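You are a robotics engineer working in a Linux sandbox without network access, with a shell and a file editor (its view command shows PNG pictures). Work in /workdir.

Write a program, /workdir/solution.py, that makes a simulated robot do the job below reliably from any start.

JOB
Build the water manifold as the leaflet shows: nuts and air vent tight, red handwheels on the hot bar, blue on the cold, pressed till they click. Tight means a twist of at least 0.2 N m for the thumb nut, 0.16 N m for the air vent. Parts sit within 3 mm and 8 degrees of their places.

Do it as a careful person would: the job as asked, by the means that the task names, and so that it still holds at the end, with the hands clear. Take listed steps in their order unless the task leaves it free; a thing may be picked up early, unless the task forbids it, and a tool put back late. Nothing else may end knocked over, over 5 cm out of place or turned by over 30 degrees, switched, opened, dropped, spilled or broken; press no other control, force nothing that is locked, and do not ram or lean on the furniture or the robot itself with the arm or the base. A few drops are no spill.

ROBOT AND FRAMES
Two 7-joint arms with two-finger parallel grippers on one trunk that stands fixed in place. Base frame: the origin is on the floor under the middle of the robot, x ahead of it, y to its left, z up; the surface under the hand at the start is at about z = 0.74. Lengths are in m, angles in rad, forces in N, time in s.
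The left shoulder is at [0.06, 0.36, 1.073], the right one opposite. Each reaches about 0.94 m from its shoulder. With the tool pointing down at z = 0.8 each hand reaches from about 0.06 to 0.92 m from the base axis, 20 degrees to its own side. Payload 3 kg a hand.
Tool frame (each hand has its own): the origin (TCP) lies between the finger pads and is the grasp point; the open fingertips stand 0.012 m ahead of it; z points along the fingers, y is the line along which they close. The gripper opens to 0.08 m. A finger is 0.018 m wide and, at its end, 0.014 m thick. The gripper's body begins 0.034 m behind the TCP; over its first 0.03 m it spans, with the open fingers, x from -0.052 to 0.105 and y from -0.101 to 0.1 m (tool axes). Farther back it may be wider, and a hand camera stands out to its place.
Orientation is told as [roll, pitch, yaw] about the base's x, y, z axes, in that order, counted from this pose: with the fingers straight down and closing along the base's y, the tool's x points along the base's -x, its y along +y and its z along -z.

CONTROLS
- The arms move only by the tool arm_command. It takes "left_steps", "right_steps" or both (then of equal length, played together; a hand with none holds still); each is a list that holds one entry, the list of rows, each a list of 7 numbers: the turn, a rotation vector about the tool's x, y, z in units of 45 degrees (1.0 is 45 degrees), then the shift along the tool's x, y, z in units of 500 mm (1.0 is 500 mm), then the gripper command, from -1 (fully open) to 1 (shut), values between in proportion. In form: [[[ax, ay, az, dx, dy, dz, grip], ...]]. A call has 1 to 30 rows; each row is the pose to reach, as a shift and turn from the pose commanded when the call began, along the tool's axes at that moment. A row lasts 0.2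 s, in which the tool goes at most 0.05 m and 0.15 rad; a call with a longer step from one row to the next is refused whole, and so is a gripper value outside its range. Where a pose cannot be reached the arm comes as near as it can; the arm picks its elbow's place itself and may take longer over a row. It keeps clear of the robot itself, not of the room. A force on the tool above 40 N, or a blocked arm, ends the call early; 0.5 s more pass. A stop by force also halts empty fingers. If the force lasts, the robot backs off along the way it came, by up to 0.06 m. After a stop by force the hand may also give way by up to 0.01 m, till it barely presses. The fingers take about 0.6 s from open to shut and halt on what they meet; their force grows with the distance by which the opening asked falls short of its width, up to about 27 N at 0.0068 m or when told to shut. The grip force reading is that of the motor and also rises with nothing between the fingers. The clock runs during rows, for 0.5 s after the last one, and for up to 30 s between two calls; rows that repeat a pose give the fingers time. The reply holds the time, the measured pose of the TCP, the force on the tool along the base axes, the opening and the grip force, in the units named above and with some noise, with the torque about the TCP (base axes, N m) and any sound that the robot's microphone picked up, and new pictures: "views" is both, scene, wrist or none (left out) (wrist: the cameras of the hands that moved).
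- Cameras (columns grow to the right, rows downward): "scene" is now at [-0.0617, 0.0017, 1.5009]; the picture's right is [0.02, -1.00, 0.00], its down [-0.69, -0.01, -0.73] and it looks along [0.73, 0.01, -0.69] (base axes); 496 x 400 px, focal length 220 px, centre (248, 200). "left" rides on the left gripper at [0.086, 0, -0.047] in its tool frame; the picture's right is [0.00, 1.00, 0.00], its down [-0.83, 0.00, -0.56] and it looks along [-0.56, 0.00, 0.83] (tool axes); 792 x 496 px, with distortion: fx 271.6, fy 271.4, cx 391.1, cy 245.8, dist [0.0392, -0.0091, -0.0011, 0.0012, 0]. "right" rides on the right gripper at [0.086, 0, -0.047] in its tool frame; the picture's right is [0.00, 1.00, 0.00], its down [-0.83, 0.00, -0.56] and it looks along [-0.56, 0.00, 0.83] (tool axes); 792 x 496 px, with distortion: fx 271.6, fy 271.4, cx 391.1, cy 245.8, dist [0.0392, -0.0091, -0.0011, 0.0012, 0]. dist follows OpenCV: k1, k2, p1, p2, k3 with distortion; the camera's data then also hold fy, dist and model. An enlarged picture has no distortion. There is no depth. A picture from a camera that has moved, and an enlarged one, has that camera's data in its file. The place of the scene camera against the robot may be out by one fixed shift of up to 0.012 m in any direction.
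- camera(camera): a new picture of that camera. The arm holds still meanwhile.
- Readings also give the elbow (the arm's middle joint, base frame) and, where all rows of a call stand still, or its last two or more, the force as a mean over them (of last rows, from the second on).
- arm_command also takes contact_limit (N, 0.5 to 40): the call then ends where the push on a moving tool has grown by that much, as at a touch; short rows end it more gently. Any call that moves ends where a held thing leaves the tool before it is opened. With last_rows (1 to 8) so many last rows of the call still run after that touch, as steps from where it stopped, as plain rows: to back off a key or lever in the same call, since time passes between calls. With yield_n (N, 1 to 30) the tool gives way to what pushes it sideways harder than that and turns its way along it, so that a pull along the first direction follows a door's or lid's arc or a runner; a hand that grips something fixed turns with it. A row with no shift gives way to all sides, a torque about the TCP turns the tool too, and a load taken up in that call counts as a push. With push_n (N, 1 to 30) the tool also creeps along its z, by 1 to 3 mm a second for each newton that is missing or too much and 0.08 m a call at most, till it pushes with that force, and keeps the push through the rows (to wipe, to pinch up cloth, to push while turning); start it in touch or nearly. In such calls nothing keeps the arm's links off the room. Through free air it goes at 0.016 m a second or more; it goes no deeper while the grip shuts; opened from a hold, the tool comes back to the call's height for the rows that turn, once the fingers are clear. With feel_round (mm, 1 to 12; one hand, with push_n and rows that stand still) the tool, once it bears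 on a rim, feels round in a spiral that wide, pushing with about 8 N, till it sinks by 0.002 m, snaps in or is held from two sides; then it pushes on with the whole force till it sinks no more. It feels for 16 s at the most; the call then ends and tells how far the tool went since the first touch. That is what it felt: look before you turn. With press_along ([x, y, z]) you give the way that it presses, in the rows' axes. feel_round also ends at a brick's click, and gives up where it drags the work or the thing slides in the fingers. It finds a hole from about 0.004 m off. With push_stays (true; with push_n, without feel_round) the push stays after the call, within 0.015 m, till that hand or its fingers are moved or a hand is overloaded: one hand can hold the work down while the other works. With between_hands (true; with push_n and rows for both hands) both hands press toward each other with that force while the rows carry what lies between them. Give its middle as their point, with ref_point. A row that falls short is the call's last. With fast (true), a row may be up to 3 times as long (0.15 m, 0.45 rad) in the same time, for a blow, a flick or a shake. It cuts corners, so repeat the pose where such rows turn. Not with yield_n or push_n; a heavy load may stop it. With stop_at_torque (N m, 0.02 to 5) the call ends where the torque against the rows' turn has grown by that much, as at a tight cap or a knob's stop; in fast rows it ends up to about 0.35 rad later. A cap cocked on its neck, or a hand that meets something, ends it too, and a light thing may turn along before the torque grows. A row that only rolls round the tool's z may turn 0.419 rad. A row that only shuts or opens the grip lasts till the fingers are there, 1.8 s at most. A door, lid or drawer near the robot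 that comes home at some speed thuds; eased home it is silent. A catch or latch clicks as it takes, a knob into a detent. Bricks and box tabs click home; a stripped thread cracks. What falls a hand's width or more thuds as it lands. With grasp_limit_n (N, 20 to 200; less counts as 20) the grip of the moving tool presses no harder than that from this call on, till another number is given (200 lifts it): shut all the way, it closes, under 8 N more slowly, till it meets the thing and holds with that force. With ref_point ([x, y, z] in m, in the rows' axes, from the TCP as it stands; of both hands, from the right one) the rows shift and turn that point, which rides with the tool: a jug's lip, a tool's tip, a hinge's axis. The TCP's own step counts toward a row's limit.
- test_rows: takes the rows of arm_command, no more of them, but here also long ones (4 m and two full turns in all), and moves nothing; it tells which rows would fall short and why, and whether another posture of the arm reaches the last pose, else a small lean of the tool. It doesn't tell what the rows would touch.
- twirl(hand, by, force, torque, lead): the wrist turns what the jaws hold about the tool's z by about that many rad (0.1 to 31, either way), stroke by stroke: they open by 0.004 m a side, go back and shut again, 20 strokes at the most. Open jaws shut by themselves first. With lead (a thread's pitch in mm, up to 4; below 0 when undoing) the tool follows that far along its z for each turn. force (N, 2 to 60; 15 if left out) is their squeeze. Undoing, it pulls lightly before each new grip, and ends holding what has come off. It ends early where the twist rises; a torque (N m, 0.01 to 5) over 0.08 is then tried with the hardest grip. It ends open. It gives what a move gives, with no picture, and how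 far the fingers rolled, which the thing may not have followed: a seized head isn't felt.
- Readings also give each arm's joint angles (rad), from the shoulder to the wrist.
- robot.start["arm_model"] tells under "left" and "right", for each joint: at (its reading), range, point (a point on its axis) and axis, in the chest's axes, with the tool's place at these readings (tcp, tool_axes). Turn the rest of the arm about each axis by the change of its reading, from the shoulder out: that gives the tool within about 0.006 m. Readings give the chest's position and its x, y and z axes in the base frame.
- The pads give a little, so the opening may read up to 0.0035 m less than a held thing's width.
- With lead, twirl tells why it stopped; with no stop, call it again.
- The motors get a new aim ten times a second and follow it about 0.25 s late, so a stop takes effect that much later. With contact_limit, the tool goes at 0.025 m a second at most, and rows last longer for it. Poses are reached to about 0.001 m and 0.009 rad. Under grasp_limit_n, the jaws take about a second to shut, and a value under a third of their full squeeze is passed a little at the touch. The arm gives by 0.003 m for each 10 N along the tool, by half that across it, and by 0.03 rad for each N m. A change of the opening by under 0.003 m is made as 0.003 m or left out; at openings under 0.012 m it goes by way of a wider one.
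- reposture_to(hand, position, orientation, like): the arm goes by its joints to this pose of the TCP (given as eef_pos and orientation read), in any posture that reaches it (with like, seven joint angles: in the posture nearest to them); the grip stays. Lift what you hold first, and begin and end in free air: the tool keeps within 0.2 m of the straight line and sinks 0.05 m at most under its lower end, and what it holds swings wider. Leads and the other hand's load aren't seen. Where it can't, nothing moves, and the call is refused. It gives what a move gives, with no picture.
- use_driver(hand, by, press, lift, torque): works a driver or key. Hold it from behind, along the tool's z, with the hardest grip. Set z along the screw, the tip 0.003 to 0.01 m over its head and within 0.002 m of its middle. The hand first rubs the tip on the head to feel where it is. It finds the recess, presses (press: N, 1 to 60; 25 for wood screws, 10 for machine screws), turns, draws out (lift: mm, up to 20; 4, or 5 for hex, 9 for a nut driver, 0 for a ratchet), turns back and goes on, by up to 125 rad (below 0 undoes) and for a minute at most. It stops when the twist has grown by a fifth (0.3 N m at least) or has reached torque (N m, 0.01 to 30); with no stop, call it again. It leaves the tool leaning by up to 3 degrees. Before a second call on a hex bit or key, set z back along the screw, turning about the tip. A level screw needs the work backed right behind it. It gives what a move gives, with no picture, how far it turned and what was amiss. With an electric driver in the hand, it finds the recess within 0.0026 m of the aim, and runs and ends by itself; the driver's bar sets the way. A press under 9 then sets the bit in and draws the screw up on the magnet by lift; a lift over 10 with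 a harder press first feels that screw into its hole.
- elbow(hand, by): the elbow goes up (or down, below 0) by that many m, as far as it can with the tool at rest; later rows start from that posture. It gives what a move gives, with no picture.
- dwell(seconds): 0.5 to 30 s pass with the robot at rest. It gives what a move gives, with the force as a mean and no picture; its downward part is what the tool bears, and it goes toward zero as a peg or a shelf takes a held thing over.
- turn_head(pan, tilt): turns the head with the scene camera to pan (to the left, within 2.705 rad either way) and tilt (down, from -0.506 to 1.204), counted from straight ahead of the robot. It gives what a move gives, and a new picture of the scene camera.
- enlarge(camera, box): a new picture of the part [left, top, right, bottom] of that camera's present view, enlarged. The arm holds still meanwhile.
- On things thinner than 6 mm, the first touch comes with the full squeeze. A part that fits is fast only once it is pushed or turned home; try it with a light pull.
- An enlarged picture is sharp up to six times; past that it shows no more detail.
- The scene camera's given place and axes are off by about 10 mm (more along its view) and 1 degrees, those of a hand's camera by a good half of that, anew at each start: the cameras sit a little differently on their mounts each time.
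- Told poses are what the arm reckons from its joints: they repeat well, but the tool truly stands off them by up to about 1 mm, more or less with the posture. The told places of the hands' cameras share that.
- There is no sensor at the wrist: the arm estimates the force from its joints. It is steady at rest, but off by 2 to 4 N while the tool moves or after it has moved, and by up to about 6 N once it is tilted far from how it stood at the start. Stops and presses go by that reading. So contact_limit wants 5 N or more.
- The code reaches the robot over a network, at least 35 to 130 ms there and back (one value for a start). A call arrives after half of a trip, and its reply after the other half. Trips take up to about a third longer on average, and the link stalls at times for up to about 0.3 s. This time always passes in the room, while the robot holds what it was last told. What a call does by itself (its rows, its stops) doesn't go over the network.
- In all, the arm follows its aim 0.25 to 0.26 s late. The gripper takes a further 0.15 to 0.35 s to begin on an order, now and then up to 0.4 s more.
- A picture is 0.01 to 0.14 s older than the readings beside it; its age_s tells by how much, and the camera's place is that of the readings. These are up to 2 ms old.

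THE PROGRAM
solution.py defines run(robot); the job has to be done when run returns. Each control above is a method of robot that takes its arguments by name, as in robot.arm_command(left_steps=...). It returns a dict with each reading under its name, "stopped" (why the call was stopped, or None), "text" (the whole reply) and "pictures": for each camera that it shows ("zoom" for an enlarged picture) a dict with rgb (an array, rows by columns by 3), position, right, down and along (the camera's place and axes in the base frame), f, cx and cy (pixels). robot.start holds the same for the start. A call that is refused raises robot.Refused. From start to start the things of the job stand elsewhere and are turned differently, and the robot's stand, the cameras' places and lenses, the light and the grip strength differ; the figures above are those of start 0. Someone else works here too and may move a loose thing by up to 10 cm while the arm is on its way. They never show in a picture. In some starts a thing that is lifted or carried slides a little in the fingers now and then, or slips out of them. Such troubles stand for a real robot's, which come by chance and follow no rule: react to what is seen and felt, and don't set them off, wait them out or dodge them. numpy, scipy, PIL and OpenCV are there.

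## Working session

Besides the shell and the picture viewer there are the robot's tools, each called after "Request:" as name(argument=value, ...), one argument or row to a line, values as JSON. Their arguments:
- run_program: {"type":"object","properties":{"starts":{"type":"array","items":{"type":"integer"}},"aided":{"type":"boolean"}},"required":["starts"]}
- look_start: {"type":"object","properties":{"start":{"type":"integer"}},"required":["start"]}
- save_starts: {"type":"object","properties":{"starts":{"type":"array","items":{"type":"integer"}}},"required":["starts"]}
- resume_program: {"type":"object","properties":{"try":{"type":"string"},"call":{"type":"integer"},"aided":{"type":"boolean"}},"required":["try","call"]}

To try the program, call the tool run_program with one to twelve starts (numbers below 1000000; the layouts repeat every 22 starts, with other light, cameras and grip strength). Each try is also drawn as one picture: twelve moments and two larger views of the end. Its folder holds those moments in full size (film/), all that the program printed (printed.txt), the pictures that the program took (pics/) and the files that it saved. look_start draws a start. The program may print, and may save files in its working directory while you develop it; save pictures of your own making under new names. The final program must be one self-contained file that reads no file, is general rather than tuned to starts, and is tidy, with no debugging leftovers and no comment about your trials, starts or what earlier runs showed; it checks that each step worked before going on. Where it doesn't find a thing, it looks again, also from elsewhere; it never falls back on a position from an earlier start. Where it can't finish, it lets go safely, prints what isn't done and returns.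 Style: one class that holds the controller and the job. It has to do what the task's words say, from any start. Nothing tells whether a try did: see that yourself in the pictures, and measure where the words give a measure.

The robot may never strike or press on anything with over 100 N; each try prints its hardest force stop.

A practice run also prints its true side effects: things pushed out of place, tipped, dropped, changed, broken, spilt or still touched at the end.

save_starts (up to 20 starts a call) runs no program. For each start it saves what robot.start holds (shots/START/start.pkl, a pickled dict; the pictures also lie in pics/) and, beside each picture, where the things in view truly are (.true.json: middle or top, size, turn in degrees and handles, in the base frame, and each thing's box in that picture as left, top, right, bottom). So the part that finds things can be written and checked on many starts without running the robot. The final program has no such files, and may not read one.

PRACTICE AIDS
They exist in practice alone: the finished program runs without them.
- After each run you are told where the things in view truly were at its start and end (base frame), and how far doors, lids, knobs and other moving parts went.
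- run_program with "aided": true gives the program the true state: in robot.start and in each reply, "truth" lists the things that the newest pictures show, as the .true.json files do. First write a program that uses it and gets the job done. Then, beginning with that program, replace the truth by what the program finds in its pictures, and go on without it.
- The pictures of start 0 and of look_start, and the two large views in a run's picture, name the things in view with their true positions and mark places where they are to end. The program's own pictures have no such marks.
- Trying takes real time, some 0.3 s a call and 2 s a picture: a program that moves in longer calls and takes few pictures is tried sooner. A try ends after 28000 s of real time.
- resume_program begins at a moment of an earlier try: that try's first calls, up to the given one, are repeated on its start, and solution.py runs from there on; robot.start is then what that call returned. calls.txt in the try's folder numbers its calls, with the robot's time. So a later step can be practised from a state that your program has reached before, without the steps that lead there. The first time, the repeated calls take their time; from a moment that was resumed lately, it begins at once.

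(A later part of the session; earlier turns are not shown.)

```bash
cd /workdir && cat src/find.py src/arm.py
```

```text
# ---------------------------------------------------------------- finding things

TABLE = 0.74
CELL = 2 * MM
FLOOR_PLAN = np.stack(np.meshgrid(np.arange(0.5, 1.0, CELL), np.arange(-0.7, 0.76, CELL), [0.0],
                                  indexing="ij"), -1)[:, :, 0]
LABELS = {"red": oblong((-80, 80), (38, 62), 12) * MM, "blue": oblong((-80, 80), (-62, -38), 12) * MM}
BAR_TOP = [oblong((-89, 89), (-15.5, 15.5), 31.8)]
BANDS = np.array([(x, y, 31.9) for x in (-86, 86) for y in (-12, -6, 0, 6, 12)])

# What a thing shows from above: its edges, its colour and spots that have it, the turns to try.
TOPS = {
    "board": ([oblong((-153, 186), (-91.5, 91.5), 12)], None, None, np.arange(-2.3, -0.8, 0.02)),
    "hot bar": (BAR_TOP, "reddish", BANDS, np.arange(0, 3.14, 0.025)),
    "cold bar": (BAR_TOP, "bluish", BANDS, np.arange(0, 3.14, 0.025)),
    "clamp": ([oblong((-72.4, 72.4), (-12, 12), 18), ring(4.7, 18)[::3]], "steel",
              np.outer([-60, -40, -20, 20, 40, 60], X), np.arange(0, 3.14, 0.04)),
    "holder": ([oblong((-75, 75), (-50, 50), 15)], "brass", ring(35, 0)[::4], np.arange(0, 3.14, 0.04)),
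    "nut": ([ring(13.3, 13.6), ring(4.4, 13.6)], "brass", ring(9, 0)[::4], [0]),
    "vent": ([ring(13.5, 40), ring(5.5, 40)[::2]], "dark", ring(1.5, 0)[::10], [0]),
    "insert": ([ring(11.2, 27.5)], "brass", ring(8.5, 0)[::4], [0]),
    "red wheel": ([ring(16, 15.5)], "red", ring(11, 0)[::4], [0]),
    "blue wheel": ([ring(16, 15.5)], "blue", ring(11, 0)[::4], [0]),
}
PAINT = {"hot bar": ("reddish", BANDS), "cold bar": ("bluish", BANDS),
         "red wheel": ("red", ring(8, 11)), "blue wheel": ("blue", ring(8, 11))}
SLOTS = np.array([(x, y, 2.3) for x in (-50, 0, 50) for y in (-25, 25)]) * MM
STOCK = {"hot bar": 1, "cold bar": 1, "holder": 1, "clamp": 2, "red wheel": 3, "blue wheel": 3,
         "vent": 1, "nut": 2, "insert": 6}
LEVELS = np.array([0, 13, 35, 58]) * MM


def table_tint(view):
    pixels = project(view, FLOOR_PLAN[40:230:5, 100:650:5] + TABLE * Z)
    return np.median(sample(view.tint, pixels)[in_picture(view, pixels)], axis=0)


def has_colour(tint, colour):
    """Where a tint, counted from that of the table, is of this colour."""
    light, redder, yellower = np.moveaxis(tint, -1, 0)
    return {"red": (redder > 0.6) & (yellower < 0.3), "blue": redder + yellower < -0.6,
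            "reddish": redder - yellower > 0.25, "bluish": redder + yellower < -0.25,
            "brass": (redder + yellower > 0.42) & (yellower > 0.18) | (light > 0.15) & (yellower > 0.04),
            "steel": (np.abs(redder + yellower) < 0.2) & (light > -0.7), "dark": light < -0.7}[colour]


def has_paint(view, kind, pose):
    """Whether a thing shows the colour that tells it from its like."""
    if kind not in PAINT:
        return True
    colour, spots = PAINT[kind]
    tint = sample(view.tint, project(view, carry(pose, spots * MM))[None]) - view.white
    return has_colour(tint, colour).mean() > 0.6


def covered(view, things, level):
    """The pixels that these things take up, as far as they stand out over a level."""
    mask = np.zeros(view.rgb.shape[:2], np.uint8)
    for solid in (carry(each.pose, solid) for each in things for solid in SHAPES[each.kind].solids):
        if solid[:, 2].max() > TABLE + level + 3 * MM:
            pixels = project(view, solid).clip(-9000, 9000)
            cv2.fillConvexPoly(mask, cv2.convexHull(np.rint(pixels).astype(np.int32)), 1)
    return mask


def side_of(kind, pose):
    """What a round part that lies in this pose shows from above, told as in TOPS."""
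    solids = [carry(pose, solid) / MM for solid in SHAPES[kind].solids]
    loops = [oblong(*np.c_[solid.min(0), solid.max(0)][:2], pose[2, 3] / MM) for solid in solids]
    spots = (loops[0] + loops[0].mean(0)) / 2
    return loops, "brass" if kind == "vent" else TOPS[kind][1], spots, np.arange(0, 6.28, 0.15)


def candidates(view, kind, known, level=0.0, lying=False):
    """Rough poses on a level over the table, away from known things, that look most like such a thing."""
    stance = resting(kind, LYING, 0 * Z) if lying else frame()
    loops, colour, spots, turns = side_of(kind, stance) if lying else TOPS[kind]
    pixels = project(view, FLOOR_PLAN + (TABLE + level + loops[0][0, 2] * MM) * Z)
    blur = 0.3 * np.linalg.norm(pixels[120, 350] - pixels[120, 351]).clip(2, 8)
    tint = sample(cv2.GaussianBlur(view.tint, (0, 0), blur), pixels) - view.white
    shown = in_picture(view, pixels) & (sample(covered(view, known, level), pixels) == 0)
    shown = cv2.erode(shown.astype(np.uint8), np.ones((3, 3))).astype(np.float32)
    slopes = np.gradient(tint, axis=(0, 1))
    strengths = [np.linalg.norm(np.cos(way) * slopes[1] - np.sin(way) * slopes[0], axis=2)
                 for way in np.arange(8) * np.pi / 8]
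    layers = [np.maximum(strengths[k] - strengths[k - 4], 0) for k in range(8)]
    layers = [layer / (layer + 0.04) for layer in layers] + [has_colour(tint, colour or "dark")]
    layers = [np.pad(layer * shown, 110).astype(np.float32) for layer in layers]
    points, ways = [], []
    for loop in loops:
        for start, end in zip(loop, np.roll(loop, -1, 0)):
            pieces = int(np.linalg.norm(end - start) / (3 if lying else 10)) + 1
            points += [start + (end - start) * (k + 0.5) / pieces for k in range(pieces)]
            ways += [heading(end - start)] * pieces
    rows, columns = shown.shape

    def mean(places, which):
        total = np.zeros(shown.shape, np.float32)
        for (i, j, _), k in zip(np.rint(places * MM / CELL).astype(int) + 110, which):
            total += layers[k][i:i + rows, j:j + columns]
        return total / len(places)

    best, best_turn = np.zeros(shown.shape), np.zeros(shown.shape)
    for angle in turns:
        axes = turn(angle * Z)
        merit = mean(np.array(points) @ axes.T, np.rint((np.array(ways) + angle) * 8 / np.pi).astype(int) % 8)
        if colour:
            merit *= 0.3 + 0.7 * mean(spots @ axes.T, [8] * len(spots))
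        best_turn[merit > best] = angle
        best = np.maximum(best, merit)
    found = []
    while len(found) < 3 and best.max() > 0.2:
        i, j = np.unravel_index(best.argmax(), best.shape)
        found.append(frame(FLOOR_PLAN[i, j] + (TABLE + level) * Z, turn(best_turn[i, j] * Z)) @ stance)
        best[max(i - 7, 0):i + 8, max(j - 7, 0):j + 8] = 0
    if kind.endswith("bar"):
        found += [spun(pose, np.pi * Z) for pose in found]
    return found


def settle(view, kind, pose, doubt=2 * MM, blockers=()):
    """The pose of a thing that rests about here, and how well the view bears it out."""
    swivel = 2 * doubt / extent(kind) * (kind not in ROUND or abs(pose[2, 2]) < 0.9)
    return fit([view], SHAPES[kind], pose, [doubt, doubt, 0.3 * MM, 0, 0, swivel], blockers, frame(middle_of(kind, pose)))


def spot_things(view, wanted, known, earlier):
    """Finds the wanted number of each kind of thing, the large ones first.

    For those that the view doesn't show, the places where they were seen earlier are kept."""
    found = []
    for kind, count in wanted.items():
        slots = [each.pose @ frame(slot) for each in found if (kind, each.kind) == ("insert", "holder") for slot in SLOTS]
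        poses = [pose for pose, support in (settle(view, kind, slot) for slot in slots) if support > 0.6]
        while len(poses) < count:
            trials = [settle(view, kind, pose) for pose in candidates(view, kind, known + found + [thing(kind, pose) for pose in poses])]
            trials = [(pose, support) for pose, support in trials if support > 0.6 and has_paint(view, kind, pose)]
            if not trials:
                break
            poses.append(max(trials, key=lambda trial: trial[1])[0])
        unseen = [each.pose for each in earlier if each.kind == kind and all(gap(each.pose, pose) > 0.02 for pose in poses)]
        poses += sorted(unseen, key=lambda pose: -gap(pose, view.camera))
        found += [thing(kind, pose) for pose in poses[:count]]
    return found


def strays(view, kind, known, seat):
    """Where a part that has got away may have come to rest: groups of rough poses, the likeliest first."""
    poses = [pose for level in LEVELS for lying in {False, kind in ROUND}
             for pose in candidates(view, kind, known, level, lying)]
    trials = [settle(view, kind, pose) for pose in poses] + [settle(view, kind, seat, blockers=screens(known))]
    groups = []
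    for pose, support in sorted(trials, key=lambda trial: -trial[1]):
        if support > 0.3 and has_paint(view, kind, pose):
            ray = unit(middle_of(kind, pose) - view.eye)
            group = next((group for group in groups if np.linalg.norm(group.ray - ray) < 0.04), None)
            if group is None:
                groups.append(group := SimpleNamespace(ray=ray, poses=[]))
            group.poses.append(pose)
    return [group.poses for group in groups]


def recognise(views, kind, guesses, blockers):
    """The pose near these rough ones, either way up and perhaps aslant, that close views bear out best."""
    body, sway, trials = SHAPES[kind], 5 * MM / extent(kind), []
    for guess, flip in itertools.product(guesses, (0, -0.27, np.pi) if kind in ROUND else (0,)):
        middle = middle_of(kind, guess)
        pose = spun(guess, flip * Y)
        pose = frame(middle - middle_of(kind, pose)) @ pose
        pose, support = fit(views, body, pose, [3 * MM, 3 * MM, 5 * MM, 0, 0, sway], blockers, frame(middle))
        slanted, slanted_support = fit(views, body, pose, [2 * MM] * 3 + [sway] * 3, blockers, frame(middle))
        if slanted_support > support + 0.08 * (abs(pose[2, 2]) > 0.9):
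            pose, support = slanted, slanted_support
        # Upside down, a wheel differs only by its bore, which an upright one's outline doesn't test.
        trials.append((pose, support + 0.1 * (pose[2, 2] < -0.7 and kind.endswith("wheel"))))
    pose, support = max(trials, key=lambda trial: trial[1])
    clearance = footing(kind, pose)[2] - TABLE
    return raised(pose, -clearance * (clearance < 2 * MM)), support


def label_corners(view, colour):
    """Pixels of the corners of the board's label of this colour, or None if it isn't seen whole."""
    mask = has_colour(cv2.GaussianBlur(view.tint, (0, 0), 1) - view.white, colour)
    patches = cv2.findContours(mask.astype(np.uint8), cv2.RETR_EXTERNAL, cv2.CHAIN_APPROX_SIMPLE)[0]
    patches = sorted(patches, key=cv2.contourArea, reverse=True)[:12]
    for halves in itertools.combinations_with_replacement(patches, 2):  # the lettering may cut a label in two
        hull = cv2.convexHull(np.vstack(halves))
        place = sight(view, hull[:, 0], TABLE + 12 * MM) / MM
        width, length = sorted(cv2.minAreaRect(place[:, :2].astype(np.float32))[1])
        quads = (cv2.approxPolyDP(hull, error, True)[:, 0] for error in np.arange(1, 12, 0.5))
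        quad = next((quad for quad in quads if len(quad) == 4), None)
        if (140 < length < 182 and 16 < width < 31 and place[:, 0].max() < 960 and quad is not None
                and in_picture(view, quad, 7).all() and min(map(cv2.contourArea, halves)) > 0.2 * cv2.contourArea(hull)):
            return sharp_corners(view.rgb[..., 0].astype(np.float32) - view.rgb[..., 1 + (colour == "blue")], quad)
    return None


def sharp_corners(image, quad):
    """The corners of a four-sided patch, to a fraction of a pixel."""
    lines, depths = [], np.arange(-6, 6.01, 0.25)
    for start, end in zip(quad, np.roll(quad, -1, 0)):
        across = unit(end - start)[::-1] * [1, -1]
        stations = start + np.linspace(0.12, 0.88, 40)[:, None] * (end - start)
        profiles = sample(image, stations[:, None] + depths[:, None] * across)
        first, last = profiles[:, :6].mean(1), profiles[:, -6:].mean(1)
        offsets = 0.25 * ((profiles - last[:, None]) / (first - last + 1e-3)[:, None]).sum(1) - 6.125
        edge = stations + offsets.clip(-6, 6)[:, None] * across
        dx, dy, x, y = cv2.fitLine(edge.astype(np.float32), cv2.DIST_WELSCH, 1.0, 0.001, 0.001)[:, 0].astype(float)
        lines.append([-dy, dx, dy * x - dx * y])
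    corners = np.cross(np.roll(lines, 1, 0), lines)
    return corners[:, :2] / corners[:, 2:]


def board_from_labels(view):
    corners = [label_corners(view, colour) for colour in LABELS]
    if any(quad is None for quad in corners):
        return None
    red, blue = (sight(view, quad, TABLE + 12 * MM).mean(0) for quad in corners)
    return frame((red + blue) / 2 - 12 * MM * Z, turn((heading(red - blue) - np.pi / 2) * Z))


def solve_mount(views, board):
    """Where a camera sits on its hand, from views of the labels in many attitudes.

    Gives the mount, the board's pose and the misfit in pixels."""
    sightings = []
    for index, view in enumerate(views):
        for colour, model in LABELS.items():
            corners = label_corners(view, colour)
            if corners is not None:
                expected = project(view, carry(board, model))
                gaps = (expected - expected.mean(0))[:, None] - (corners - corners.mean(0))
                sightings.append((index, model, corners[np.linalg.norm(gaps, axis=2).argmin(1)]))
    if len({index for index, _, _ in sightings}) < len(views) - 2:
        return MOUNT, board, np.inf

    def nudge(amounts):
        return frame(amounts[:3], turn(amounts[3:6]))

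    def unpack(values):
        return MOUNT @ nudge(values), board @ frame(values[6:9], turn(values[9] * Z)), values[10:].reshape(-1, 6)

    def misfits(values):
        mount, place, play = unpack(values)
        errors = [project(SimpleNamespace(camera=views[index].hand @ nudge(play[index]) @ mount,
                                          lens=views[index].lens), carry(place, model)) - corners
                  for index, model, corners in sightings]
        return np.r_[np.ravel(errors) / 0.2, np.ravel(play / np.repeat([0.4 * MM, 0.001], 3))]

    best = least_squares(misfits, np.zeros(10 + 6 * len(views)), loss="soft_l1", x_scale=1e-3, max_nfev=40)
    best = least_squares(misfits, best.x, loss="cauchy", x_scale=1e-3, max_nfev=40)
    return *unpack(best.x)[:2], 0.2 * np.median(np.abs(best.fun[:8 * len(sightings)]))


# ---------------------------------------------------------------- hands

SIDE = {"left": 1, "right": -1}
MOUNT = frame((0.086, 0, -0.047), turn(-0.5973 * Y) @ turn(np.pi / 2 * Z))
DOWNWARD = np.diag([1.0, -1.0, -1.0])
LOOK_DOWN = 0.5973
FULL_OPENING = 0.08


def wrap(angle):
    return (angle + np.pi) % (2 * np.pi) - np.pi


def heading(vector):
    return np.arctan2(vector[1], vector[0])


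def shoulder(hand):
    return np.array([0.06, 0.36 * SIDE[hand], 1.073])


def bearing(hand, point):
    return heading(point - shoulder(hand))


def tool_axes(facing, tilt=0.0):
    """Fingers down with the camera toward facing; a tilt swings the fingertips that way too."""
    return turn(facing * Z) @ turn(-tilt * Y) @ DOWNWARD


def raised(pose, height):
    return frame(pose[:3, 3] + height * Z, pose[:3, :3])


def at_height(pose, height):
    return raised(pose, height - pose[2, 3])


def attitude(hand, pose):
    """A tool's lean (a level rotation vector) and its facing, unwrapped within the wrist's range."""
    axis = np.cross(-Z, pose[:3, 2])
    lean = unit(axis) * np.arctan2(np.linalg.norm(axis), -pose[2, 2])
    middle = bearing(hand, pose[:3, 3]) + 2.35 * SIDE[hand]
    return lean, middle + wrap(heading(turn(-lean) @ pose[:3, 0]) - middle)


def roll(hand, pose):
    """How far the tool's facing is turned from straight out toward the hand's own side."""
    return SIDE[hand] * (attitude(hand, pose)[1] - bearing(hand, pose[:3, 3]))


def spare_reach(hand, pose):
    """How much farther the wrist could go; below zero where the pose is out of reach."""
    offset = pose[:3, 3] - 0.207 * pose[:3, 2] - shoulder(hand)
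    along = offset @ pose[:3, 2]
    spare = 0.712 - np.hypot(np.linalg.norm(offset - along * pose[:3, 2]) - 0.088, along)
    return spare if spare < 0 or -0.4 < roll(hand, pose) < 5.1 else -1.0


def path(hand, start, end, count):
    """Poses from start to end that roll the wrist the way round that it can go."""
    (lean, facing), (end_lean, end_facing) = attitude(hand, start), attitude(hand, end)
    return [frame(start[:3, 3] + share * (end[:3, 3] - start[:3, 3]),
                  turn(lean + share * (end_lean - lean)) @ tool_axes(facing + share * (end_facing - facing)))
            for share in np.arange(1, count + 1) / count]


def row_count(hand, start, end, step):
    (lean, facing), (end_lean, end_facing) = attitude(hand, start), attitude(hand, end)
    swing = np.hypot(np.linalg.norm(end_lean - lean), end_facing - facing)
    return int(np.ceil(max(np.linalg.norm(end[:3, 3] - start[:3, 3]) / step, swing / 0.12, 1)))


def row(start, pose, opening):
    step = inverse(start) @ pose
    spin = Rotation.from_matrix(step[:3, :3]).as_rotvec()
    return [float(value) for value in (*spin / (np.pi / 4), *step[:3, 3] / 0.5, 1 - 2 * opening / FULL_OPENING)]


def viewpoint(point, distance, facing, tilt, slant=0.0):
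    """The tool's pose from which its camera sees the point, slant off the vertical toward facing."""
    axes = tool_axes(facing, tilt)
    return frame(point + distance * turn(facing * Z) @ turn(slant * Y) @ Z - axes @ MOUNT[:3, 3], axes)


def within_reach(hand, pose):
    """The pose, drawn toward the shoulder if it lies too far out."""
    inward = unit((shoulder(hand) - pose[:3, 3]) * [1, 1, 0])
    for _ in range(40):
        if not -1 < spare_reach(hand, pose) < 0:
            break
        pose = frame(0.005 * inward) @ pose
    return pose
```

```bash
cd /workdir && cat src/plan.py src/m1.py
```

```text
# ---------------------------------------------------------------- room to move

BOARD_X = 0.70  # how far out both hands work with ease


def cells(points):
    places = np.rint((points[:, :2] - FLOOR_PLAN[0, 0, :2]) / CELL).astype(np.int32)
    return places.clip(0, np.array(FLOOR_PLAN.shape[:2], np.int32) - 1)


def widened(heights, margin):
    size = 2 * round(margin / CELL) + 1
    return cv2.dilate(heights, cv2.getStructuringElement(cv2.MORPH_ELLIPSE, (size, size)))


def relief(things):
    """The height of the highest thing over each cell of the table, with the leaflet at its back."""
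    heights = np.full(FLOOR_PLAN.shape[:2], TABLE, np.float32)
    solids = [carry(each.pose, solid) for each in things for solid in SHAPES[each.kind].solids]
    for solid in sorted(solids, key=lambda solid: solid[:, 2].max()):
        cv2.fillConvexPoly(heights, cv2.convexHull(cells(solid)[:, ::-1].copy()), float(solid[:, 2].max()))
    heights[-1, np.abs(FLOOR_PLAN[-1, :, 1] - 0.05) < 0.2] = TABLE + 0.2
    return widened(heights, CELL)


def headroom(heights, points):
    return np.min(points[:, 2] - heights[tuple(cells(points).T)])


@functools.lru_cache
def hand_points(opening):
    points = skin(PALM.solids + fingers_shape(opening).solids, 6 * MM)
    return points[points[:, 2] > -0.08]


@functools.lru_cache
def part_points(kind):
    return skin(SHAPES[kind].solids, 12 * MM)


def free_spots(kind, axes, heights, near):
    """Poses on the table with room for a part that is turned in one of these ways, nearest first."""
    crowded = widened(heights, 0.015 if kind in ROUND else 0.006)
    front = 0.6 if kind in ROUND else 0.56
    places = FLOOR_PLAN[50:180:8, 130:630:8].reshape(-1, 3) + TABLE * Z
    poses = [resting(kind, way, np.zeros(3)) for way in axes]
    for place in places[np.linalg.norm(places - near, axis=1).argsort()]:
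        for pose in poses:
            area = carry(pose, part_points(kind)) + place
            if crowded[tuple(cells(area).T)].max() < TABLE + MM and front < area[:, 0].min() < area[:, 0].max() < 0.97:
                yield frame(place) @ pose


# ---------------------------------------------------------------- grips

def grips(height, short, width, opening, pitches=(0,), x=0):
    """Ways to hold a part at a point on it (mm), with the tool pitched about the line along which the fingers close.

    The TCP stays short of that point, the more so where the corners of the fingertips lead."""
    return [SimpleNamespace(widths=np.add(width, (-5, 2)) * MM, opening=opening * MM,
                            pose=frame(np.array([x, 0, height]) * MM, turn(way * Z) @ tool_axes(0, pitch))
                            @ frame(-(short + 3 * abs(np.sin(2 * pitch))) * MM * Z))
            for pitch in pitches for way in ((0, np.pi) if x else (0,))]


TILTS = (0, 0.15, 0.3, 0.45, 0.6, 0.72)
ALL_ROUND = sorted(np.arange(-19, 21) * np.pi / 20, key=abs)
BAR = (grips(15.5, 6.5, 32, 54, x=20.5) + grips(15.5, 6.5, 32, 43, TILTS[:2], x=20.5),
       grips(28, 8.5, 32, 46, TILTS[:3], x=17))
HANDWHEEL = (grips(8.5, 6.5, 33, 47, TILTS[:4]) + grips(8.5, 6.5, 33, 40, TILTS[:4]),
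             grips(8.5, 6.5, 33, 46, ALL_ROUND) + grips(7.5, 9.5, 33, 46, [0.78]) + grips(11, 8, 33, 40, TILTS))
# For each kind of part, the grips in which it can be fitted, and further ones that only serve to move or turn it.
GRIPS = {
    "hot bar": BAR, "cold bar": BAR, "red wheel": HANDWHEEL, "blue wheel": HANDWHEEL,
    "clamp": (grips(12, 3.5, 24, 42, TILTS[:3]) + grips(12, 3.5, 24, 32),
              grips(15, 7, 24, 34, TILTS) + grips(12, 5, 24, 34, TILTS, x=30)),
    "nut": (grips(8.7, 5.8, 27, 42) + grips(8.7, 5.8, 27, 34), grips(6.9, 8.2, 27, 40, ALL_ROUND)),
    "vent": (grips(26, 6, 28, 44) + grips(26, 6, 28, 36), grips(31, 5, 28, 41, ALL_ROUND)),
    "insert": (grips(19.5, 8, 22.6, 35, TILTS[:4]),
               grips(19.5, 8, 22.6, 35, TILTS[4:]) + grips(19.5, 5, 22.6, 35, ALL_ROUND)
               + grips(37, 3.5, 8, 24, (0, -0.3, -0.52, -0.62, -0.72, -0.8))),
}
# A part that is being turned over may be let go with a lean from which it rights itself.
LEANS = {"insert": (0, 0.08, 0.15, 0.24), "vent": (0, 0.08, 0.16, 0.3), "nut": (0, 0.15, 0.32, 0.42),
         "red wheel": (0, 0.15, 0.32, 0.42), "blue wheel": (0, 0.15, 0.32, 0.42)}
SPINS = [frame(axes=turn(step * np.pi / 12 * Z)) for step in range(24)]


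def grasp(hand, kind, pose, grip, heights, lean=0.0):
    """The best tool pose that holds a part in this grip, in reach and clear of other things, or None.

    The part may be spun in any way that leaves it the same, and it is leant over by the given angle."""
    options, leaning = [], frame(axes=turn(-lean * Y))
    for spin in SPINS if kind in ROUND else SPINS[::12 if kind == "clamp" else 24]:
        part = pose @ spin @ leaning
        tool = part @ grip.pose
        if tool[2, 2] > -0.69 or abs(tool[2, 1]) > 0.3 or spare_reach(hand, tool) < 0:
            continue
        if lean:
            tool = raised(tool, (footing(kind, pose) - footing(kind, part))[2])
        points = carry(tool, hand_points(grip.opening))
        if headroom(heights, points) > 1.5 * MM:
            tight = min(headroom(heights, points + 4 * MM * way) for way in (X, -X, Y, -Y)) < MM
            cost = abs(roll(hand, tool) - 0.3) + 10 * tight + 20 * abs(tool[2, 1]) + 3 * (1 + tool[2, 2]) + 30 * lean
            options.append(SimpleNamespace(tool=tool, cost=cost))
    return min(options, key=lambda option: option.cost, default=None)


def amended(record, **changes):
    return SimpleNamespace(**{**vars(record), **changes})


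def takes(part, ways, heights):
    """The hands and grips with which a part can be taken up, the best first."""
    hands = sorted(SIDE, key=lambda hand: -SIDE[hand] * part.pose[1, 3])
    for (rank, grip), hand in itertools.product(enumerate(ways), hands):
        start = grasp(hand, part.kind, part.pose, grip, heights)
        if start:
            yield SimpleNamespace(part=part, hand=hand, grip=grip, start=start.tool, lean=0.0,
                                  cost=start.cost + 0.2 * rank)


def route(starts, goal, heights):
    """The first of these takes that also suits the goal, with the tool's pose there, or None."""
    for take in starts:
        end = grasp(take.hand, take.part.kind, goal, take.grip, heights, take.lean)
        if end:
            return amended(take, cost=take.cost + end.cost, end=end.tool, goal=goal)
    return None


def routes_to_table(starts, heights, lying=False):
    """Routes on which a part comes to rest on a free spot of the table nearby."""
    kind, pose = starts[0].part.kind, starts[0].part.pose
    near, ways = footing(kind, pose), [turn(angle * Z) for angle in (heading(pose[:3, 0]), 0, np.pi / 2)]
    if kind in ROUND:
        near[0], bare = BOARD_X, relief([])
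        ways = [turn(angle * Z) @ LYING for angle in (np.pi, 2.4, -2.4, 0)] if lying else [UPRIGHT]
        spots = {hand: [resting(kind, way, np.array([0.55, 0.3 * side, TABLE])) for way in ways]
                 for hand, side in SIDE.items()}
        starts, others = [], starts
        for lean in LEANS[kind]:
            fits = [any(grasp(take.hand, kind, spot, take.grip, bare, lean) for spot in spots[take.hand])
                    for take in others]
            starts += [amended(take, lean=lean) for take in itertools.compress(others, fits)]
            others = [take for take, fitting in zip(others, fits) if not fitting]
    spots = itertools.islice(free_spots(kind, ways, heights, near), 300 if starts else 0)
    return filter(None, (route(starts, spot, heights) for spot in spots))


def first_leg(part, seat, now, later, stops):
    """The first leg of a part's way to its seat, with so many stops on the table, or None.

    now and later are the heights of the other things at this leg's start and for all that follows."""
    fitting, spare = GRIPS[part.kind]
    if not stops:
        return route(takes(part, fitting, later), seat, later)
    starts = list(takes(part, fitting + spare, now))
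    options = []
    for leg in routes_to_table(starts, later, lying=stops > 1) if starts else ():
        onward = first_leg(thing(part.kind, leg.goal), seat, later, later, stops - 1)
        if onward:
            leg.cost += onward.cost + 5 * gap(part.pose, leg.goal)
            options.append(leg)
        if len(options) == (10 if stops == 1 else 1):
            break
    return min(options, key=lambda leg: leg.cost, default=None)


def scoop(part, heights):
    """A route that takes a fallen part out of a tight place into the open, gripped whichever way the hand fits."""
    foot, size = footing(part.kind, part.pose), extent(part.kind) / MM
    height = (middle_of(part.kind, part.pose) - foot)[2] / MM
    ways = grips(height, max(8, 15 - height), (10, size + 4), size + 12, sorted(np.arange(-4, 11) * 0.075, key=abs))
    starts = list(takes(thing(part.kind, frame(foot)), ways, heights))
    crowded = np.maximum(heights, widened(np.where(heights > TABLE + 0.03, heights, 0), 0.08))
    legs = itertools.islice(routes_to_table(starts, crowded), 30) if starts else ()
    leg = min(legs, key=lambda leg: leg.cost, default=None)
    return leg and amended(leg, part=part)


def carry_path(hand, start, end, load, heights, board):
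    """Poses that take a load (points in the tool frame) low over the table, and round the manifold where possible."""
    heights, points = widened(heights, 0.01), np.vstack([hand_points(0.035), load])
    corners = carry(board, oblong((-190, 220), (-120, 120), 0) * MM)
    gates = [end[:3, 3] + 0.055 * turn(angle * Z) @ board[:3, 0] for angle in np.arange(8) * np.pi / 4]
    options = []
    for stops in itertools.product([None, *corners], [None, *gates]):
        poses = [start]
        for place in [stop for stop in stops if stop is not None] + [end[:3, 3]]:
            station = frame((*place[:2], start[2, 3]), end[:3, :3])
            poses += path(hand, poses[-1], station, row_count(hand, poses[-1], station, 0.02))
        bottoms = np.array([carry(pose, load)[:, 2].min() for pose in poses]) - TABLE
        lifts = np.maximum([0.012 - headroom(heights, carry(pose, points)) for pose in poses], 0.025 - bottoms)
        lifts[[0, -1]] = np.maximum(lifts[[0, -1]], [0, end[2, 3] - start[2, 3]])
        lifts = np.minimum(np.maximum.accumulate(lifts), np.maximum.accumulate(lifts[::-1])[::-1])
        apart = np.abs(np.subtract.outer(*[np.arange(len(lifts))] * 2))
        lifts = (lifts - 0.03 * np.maximum(apart - 1, 0)).max(1)
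        poses = [raised(pose, lift) for pose, lift in zip(poses, lifts)]
        places = np.array([pose[:3, 3] for pose in (start, *poses)])
        outside = np.abs(carry(inverse(board), places[1:])[:, :2] - (0.016, 0)) - (0.15, 0.05)
        harm = 1 + 9 * np.exp(-np.linalg.norm(outside.clip(0), axis=1) / 0.035) + 6 * (places[1:, 0] < 0.6)
        cost = harm * (0.05 + bottoms + lifts) @ np.linalg.norm(np.diff(places, axis=0), axis=1)
        options.append((cost + 100 * sum(max(0.002 - spare_reach(hand, pose), 0) for pose in poses[2:-2]), poses))
    return min(options, key=lambda option: option[0])[1]


# ---------------------------------------------------------------- the job

TRAVEL = 0.90
ROWS_PER_CALL = 24
ATTEMPTS = 7

# The places over which a hand's camera looks down on the table.
LOOKOUTS = [(0.75, 0.37), (0.75, -0.28), (0.72, 0.06), (0.68, 0.26), (0.68, -0.17), (0.8, 0.5), (0.8, -0.42)]
# How far over its seat a part meets what takes it, and how far over it rests once it has entered (mm).
ENTRY = {"hot bar": (18, 2), "cold bar": (18, 2), "clamp": (36, 2), "nut": (18, 10), "vent": (12, 8),
         "insert": (14, 12.5), "red wheel": (11, 6), "blue wheel": (11, 6)}
# The pitch (mm) of a part's thread, and the twist to tighten it with (N m).
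THREADS = {"nut": (1.25, 0.3), "vent": (1.25, 0.26)}
# The height on a part of the face on which the fingertips press or feel (mm).
FACES = {"nut": 13.9, "vent": 40, "insert": 25.7, "red wheel": 17, "blue wheel": 17}


def task(name, kind, seat, host, host_height=0, angle=0.0):
    """A part's place on the board (mm), and the feature there that takes it."""
    return SimpleNamespace(name=name, kind=kind, seat=frame(np.multiply(seat, MM), turn(angle * Z)), host=host,
                           host_pose=frame(np.array([*seat[:2], host_height]) * MM * (host != "board")))


STUDS = {"left": -105, "right": 105}
PORTS = [(bar, colour, place, x, y) for bar, colour, y in (("hot", "red", 50), ("cold", "blue", -50))
         for place, x in (("left", -60), ("middle", 0), ("right", 60))]
TASKS = [task("hot bar", "hot bar", (0, 50, 24), "board"), task("cold bar", "cold bar", (0, -50, 24), "board"),
         *(task(f"{side} clamp", "clamp", (x, 0, 48), "stud", angle=np.pi / 2) for side, x in STUDS.items()),
         *(task(f"{side} nut", "nut", (x, 0, 66), "stud") for side, x in STUDS.items()),
         task("air vent", "vent", (150, 50, 56), "nipple"),
         *(task(f"{place} {bar} insert", "insert", (x, y, 56), "port") for bar, _, place, x, y in PORTS),
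         *(task(f"{place} {colour} handwheel", f"{colour} wheel", (x, y, 87.5), "insert", 56)
           for _, colour, place, x, y in PORTS)]


class ManifoldBuilder:
    """Drives the two arms and builds the manifold step by step."""

    def __init__(self, robot):
        self.robot = robot
        self.state = dict(robot.start)
        self.opening = {hand: min(robot.start[f"{hand}_width"], FULL_OPENING) for hand in SIDE}
        self.mount = {hand: MOUNT for hand in SIDE}
        self.level = {hand: 0.0 for hand in SIDE}
        self.pictures, self.white = {}, {}
        self.board = None
        self.loose = []
        self.done = []
        self.held = None
        self.entered = None
        self.clicked = False
        self.last_place = None
        self.blanks = []

    # ------------------------------------------------------------ moving

    def call(self, control, **arguments):
        try:
            reply = getattr(self.robot, control)(**arguments)
        except self.robot.Refused as refusal:
            raise RuntimeError(f"{control} was refused ({refusal})") from None
        self.state.update(reply)
        self.clicked |= "snap" in reply["text"]
        return reply

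    def tool(self, hand):
        """A hand's pose, with heights set right by where that hand has found the table."""
        axes = Rotation.from_euler("xyz", self.state[f"{hand}_orientation"]).as_matrix() @ np.diag([-1, 1, -1])
        return frame(self.state[f"{hand}_eef_pos"] - self.level[hand] * Z, axes)

    def width(self, hand):
        return self.state[f"{hand}_width"]

    def play(self, paths, **options):
        """Runs the hands through equally long lists of poses; tells whether nothing stopped them."""
        starts = {hand: self.tool(hand) for hand in paths}
        for first in range(0, max(map(len, paths.values())), ROWS_PER_CALL):
            parts = {hand: poses[first:first + ROWS_PER_CALL] for hand, poses in paths.items()}
            steps = {f"{hand}_steps": [[row(starts[hand], pose, self.opening[hand]) for pose in poses]]
                     for hand, poses in parts.items()}
            if self.call("arm_command", **steps, **options)["stopped"]:
                return False
            starts = {hand: poses[-1] for hand, poses in parts.items()}
        return True

    def move(self, hand, *stations, step=0.04, rest=1, **options):
        poses = [self.tool(hand)]
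        for station in stations:
            poses += path(hand, poses[-1], station, row_count(hand, poses[-1], station, step))
        return self.play({hand: poses[1:] + poses[-1:] * rest}, **options)

    def move_both(self, targets, step=0.04, **options):
        count = max(row_count(hand, self.tool(hand), pose, step) for hand, pose in targets.items())
        return self.play({hand: path(hand, self.tool(hand), pose, count) + [pose]
                          for hand, pose in targets.items()}, **options)

    def go(self, hand, *stations, **options):
        """A move through free air."""
        if not self.move(hand, *stations, **options):
            raise RuntimeError(f"the {hand} hand was stopped on its way ({self.state['stopped']})")

    def travel(self, hand, target, **options):
        """Goes to a pose over the top of everything on the table."""
        stations = [at_height(pose, TRAVEL) for pose in (self.tool(hand), target) if pose[2, 3] < TRAVEL - 0.005]
        self.go(hand, *stations, target, **options)

    def rise(self, hand):
        here = self.tool(hand)
        if here[2, 3] < TRAVEL - 0.005:
            self.go(hand, *(raised(here, height) for height in (0.007, 0.014, 0.021)),
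                    at_height(here, max(TRAVEL, here[2, 3] + 0.021)))

    def line_up(self, hand, target):
        for _ in range(3):
            if gap(self.tool(hand), target) > 0.4 * MM:
                self.go(hand, target)
        if gap(self.tool(hand), target) > 2 * MM:
            raise RuntimeError(f"the {hand} hand does not reach its place")

    def set_jaws(self, hand, opening):
        self.opening[hand] = opening
        self.play({hand: [self.tool(hand)] * 3})

    def park(self, hand):
        here = self.tool(hand)
        if SIDE[hand] * here[1, 3] < 0.45 or here[2, 3] < 0.97:
            facing = np.clip(SIDE[hand] * attitude(hand, here)[1], 0.3, 3.2)
            self.travel(hand, frame((0.56, 0.5 * SIDE[hand], 1.0), tool_axes(SIDE[hand] * facing)))

    def take_turn(self, hand):
        """Makes room for this hand."""
        self.park("left" if hand == "right" else "right")

    # ------------------------------------------------------------ seeing

    def look(self, hand, points=None):
        """A view from a hand's camera, enlarged to the given points."""
        if points is None:
            picture = self.pictures[hand] = self.call("camera", camera=hand)["pictures"][hand]
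        else:
            whole = self.pictures[hand]
            size = whole["rgb"].shape[1::-1]
            lens = np.array([[whole["f"], 0, whole["cx"]], [0, whole["f"], whole["cy"]], [0, 0, 1]])
            pixels = project(SimpleNamespace(camera=self.tool(hand) @ self.mount[hand], lens=lens), points)
            low, high = pixels.min(0).clip(0, size), pixels.max(0).clip(0, size)
            half = np.multiply(size, np.clip(np.max((high - low + 16) / size), 1 / 6, 1) / 2)
            middle = np.clip((low + high) / 2, half, size - half)
            box = [int(round(value)) for value in (*middle - half, *middle + half)]
            picture = self.call("enlarge", camera=hand, box=box)["pictures"]["zoom"]
        axes = Rotation.from_matrix(np.c_[picture["right"], picture["down"], picture["along"]]).as_matrix()
        tool = frame(self.tool(hand)[:3, 3], axes @ MOUNT[:3, :3].T)
        view = make_view(picture, tool @ self.mount[hand])
        view.hand, view.blockers = tool, [(fingers_shape(self.width(hand)), tool, 2 * MM)]
        if points is None:
            self.white[hand] = table_tint(view)
        view.white = self.white[hand]
        return view

    def sight_board(self, hand):
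        for x, y in ((0.75, 0.06), (0.72, -0.06), (0.72, 0.2)):
            pose = viewpoint(np.array([x, y, TABLE]), 0.33, np.pi, 0.0, 0.45)
            self.travel(hand, within_reach(hand, pose))
            board = board_from_labels(self.look(hand))
            if board is not None:
                return board
        raise RuntimeError("the mounting board is not to be seen")

    def calibrate(self, hand):
        """Finds how a camera sits on its hand, by looking at the board's labels from all round."""
        self.take_turn(hand)
        for _ in range(3):
            board, views = self.sight_board(hand), []
            labels = carry(board, block((-100, 100), (-80, 80), (12, 13)) * MM)
            for facing, tilt, distance, slant in ((4.0, 0, 0.22, 0.35), (3.1, -0.3, 0.25, 0.7), (3.1, 0, 0.2, 0.2),
                                                  (2.3, 0, 0.22, 0.35), (1.6, 0, 0.25, 0.3), (0.7, 0, 0.23, 0.2),
                                                  (0.0, 0.1, 0.2, 0.0), (0.0, 0.5, 0.3, 0.0), (-0.4, 0.5, 0.2, -0.1)):
                pose = viewpoint(board[:3, 3] + 0.012 * Z, distance, SIDE[hand] * facing, tilt, slant)
                self.travel(hand, within_reach(hand, at_height(pose, max(pose[2, 3], TRAVEL))), rest=2)
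                views.append(self.look(hand, labels))
            mount, board, misfit = solve_mount(views, board)
            if misfit < 0.3:
                self.mount[hand] = mount
                self.level[hand] += board[2, 3] - TABLE
                self.board = at_height(board, TABLE)
                return
        raise RuntimeError(f"the {hand} camera could not be calibrated")

    def overview(self, x, y):
        """A view straight down on the part of the table round this place."""
        hand, middle = "left" if y > 0.1 else "right", np.array([x, y, TABLE])
        self.take_turn(hand)
        self.opening[hand] = FULL_OPENING
        self.travel(hand, within_reach(hand, viewpoint(middle, 0.37, 0.0, 0.4)))
        return self.look(hand, middle + oblong((-0.23, 0.23), (-0.3, 0.3), 0))
```

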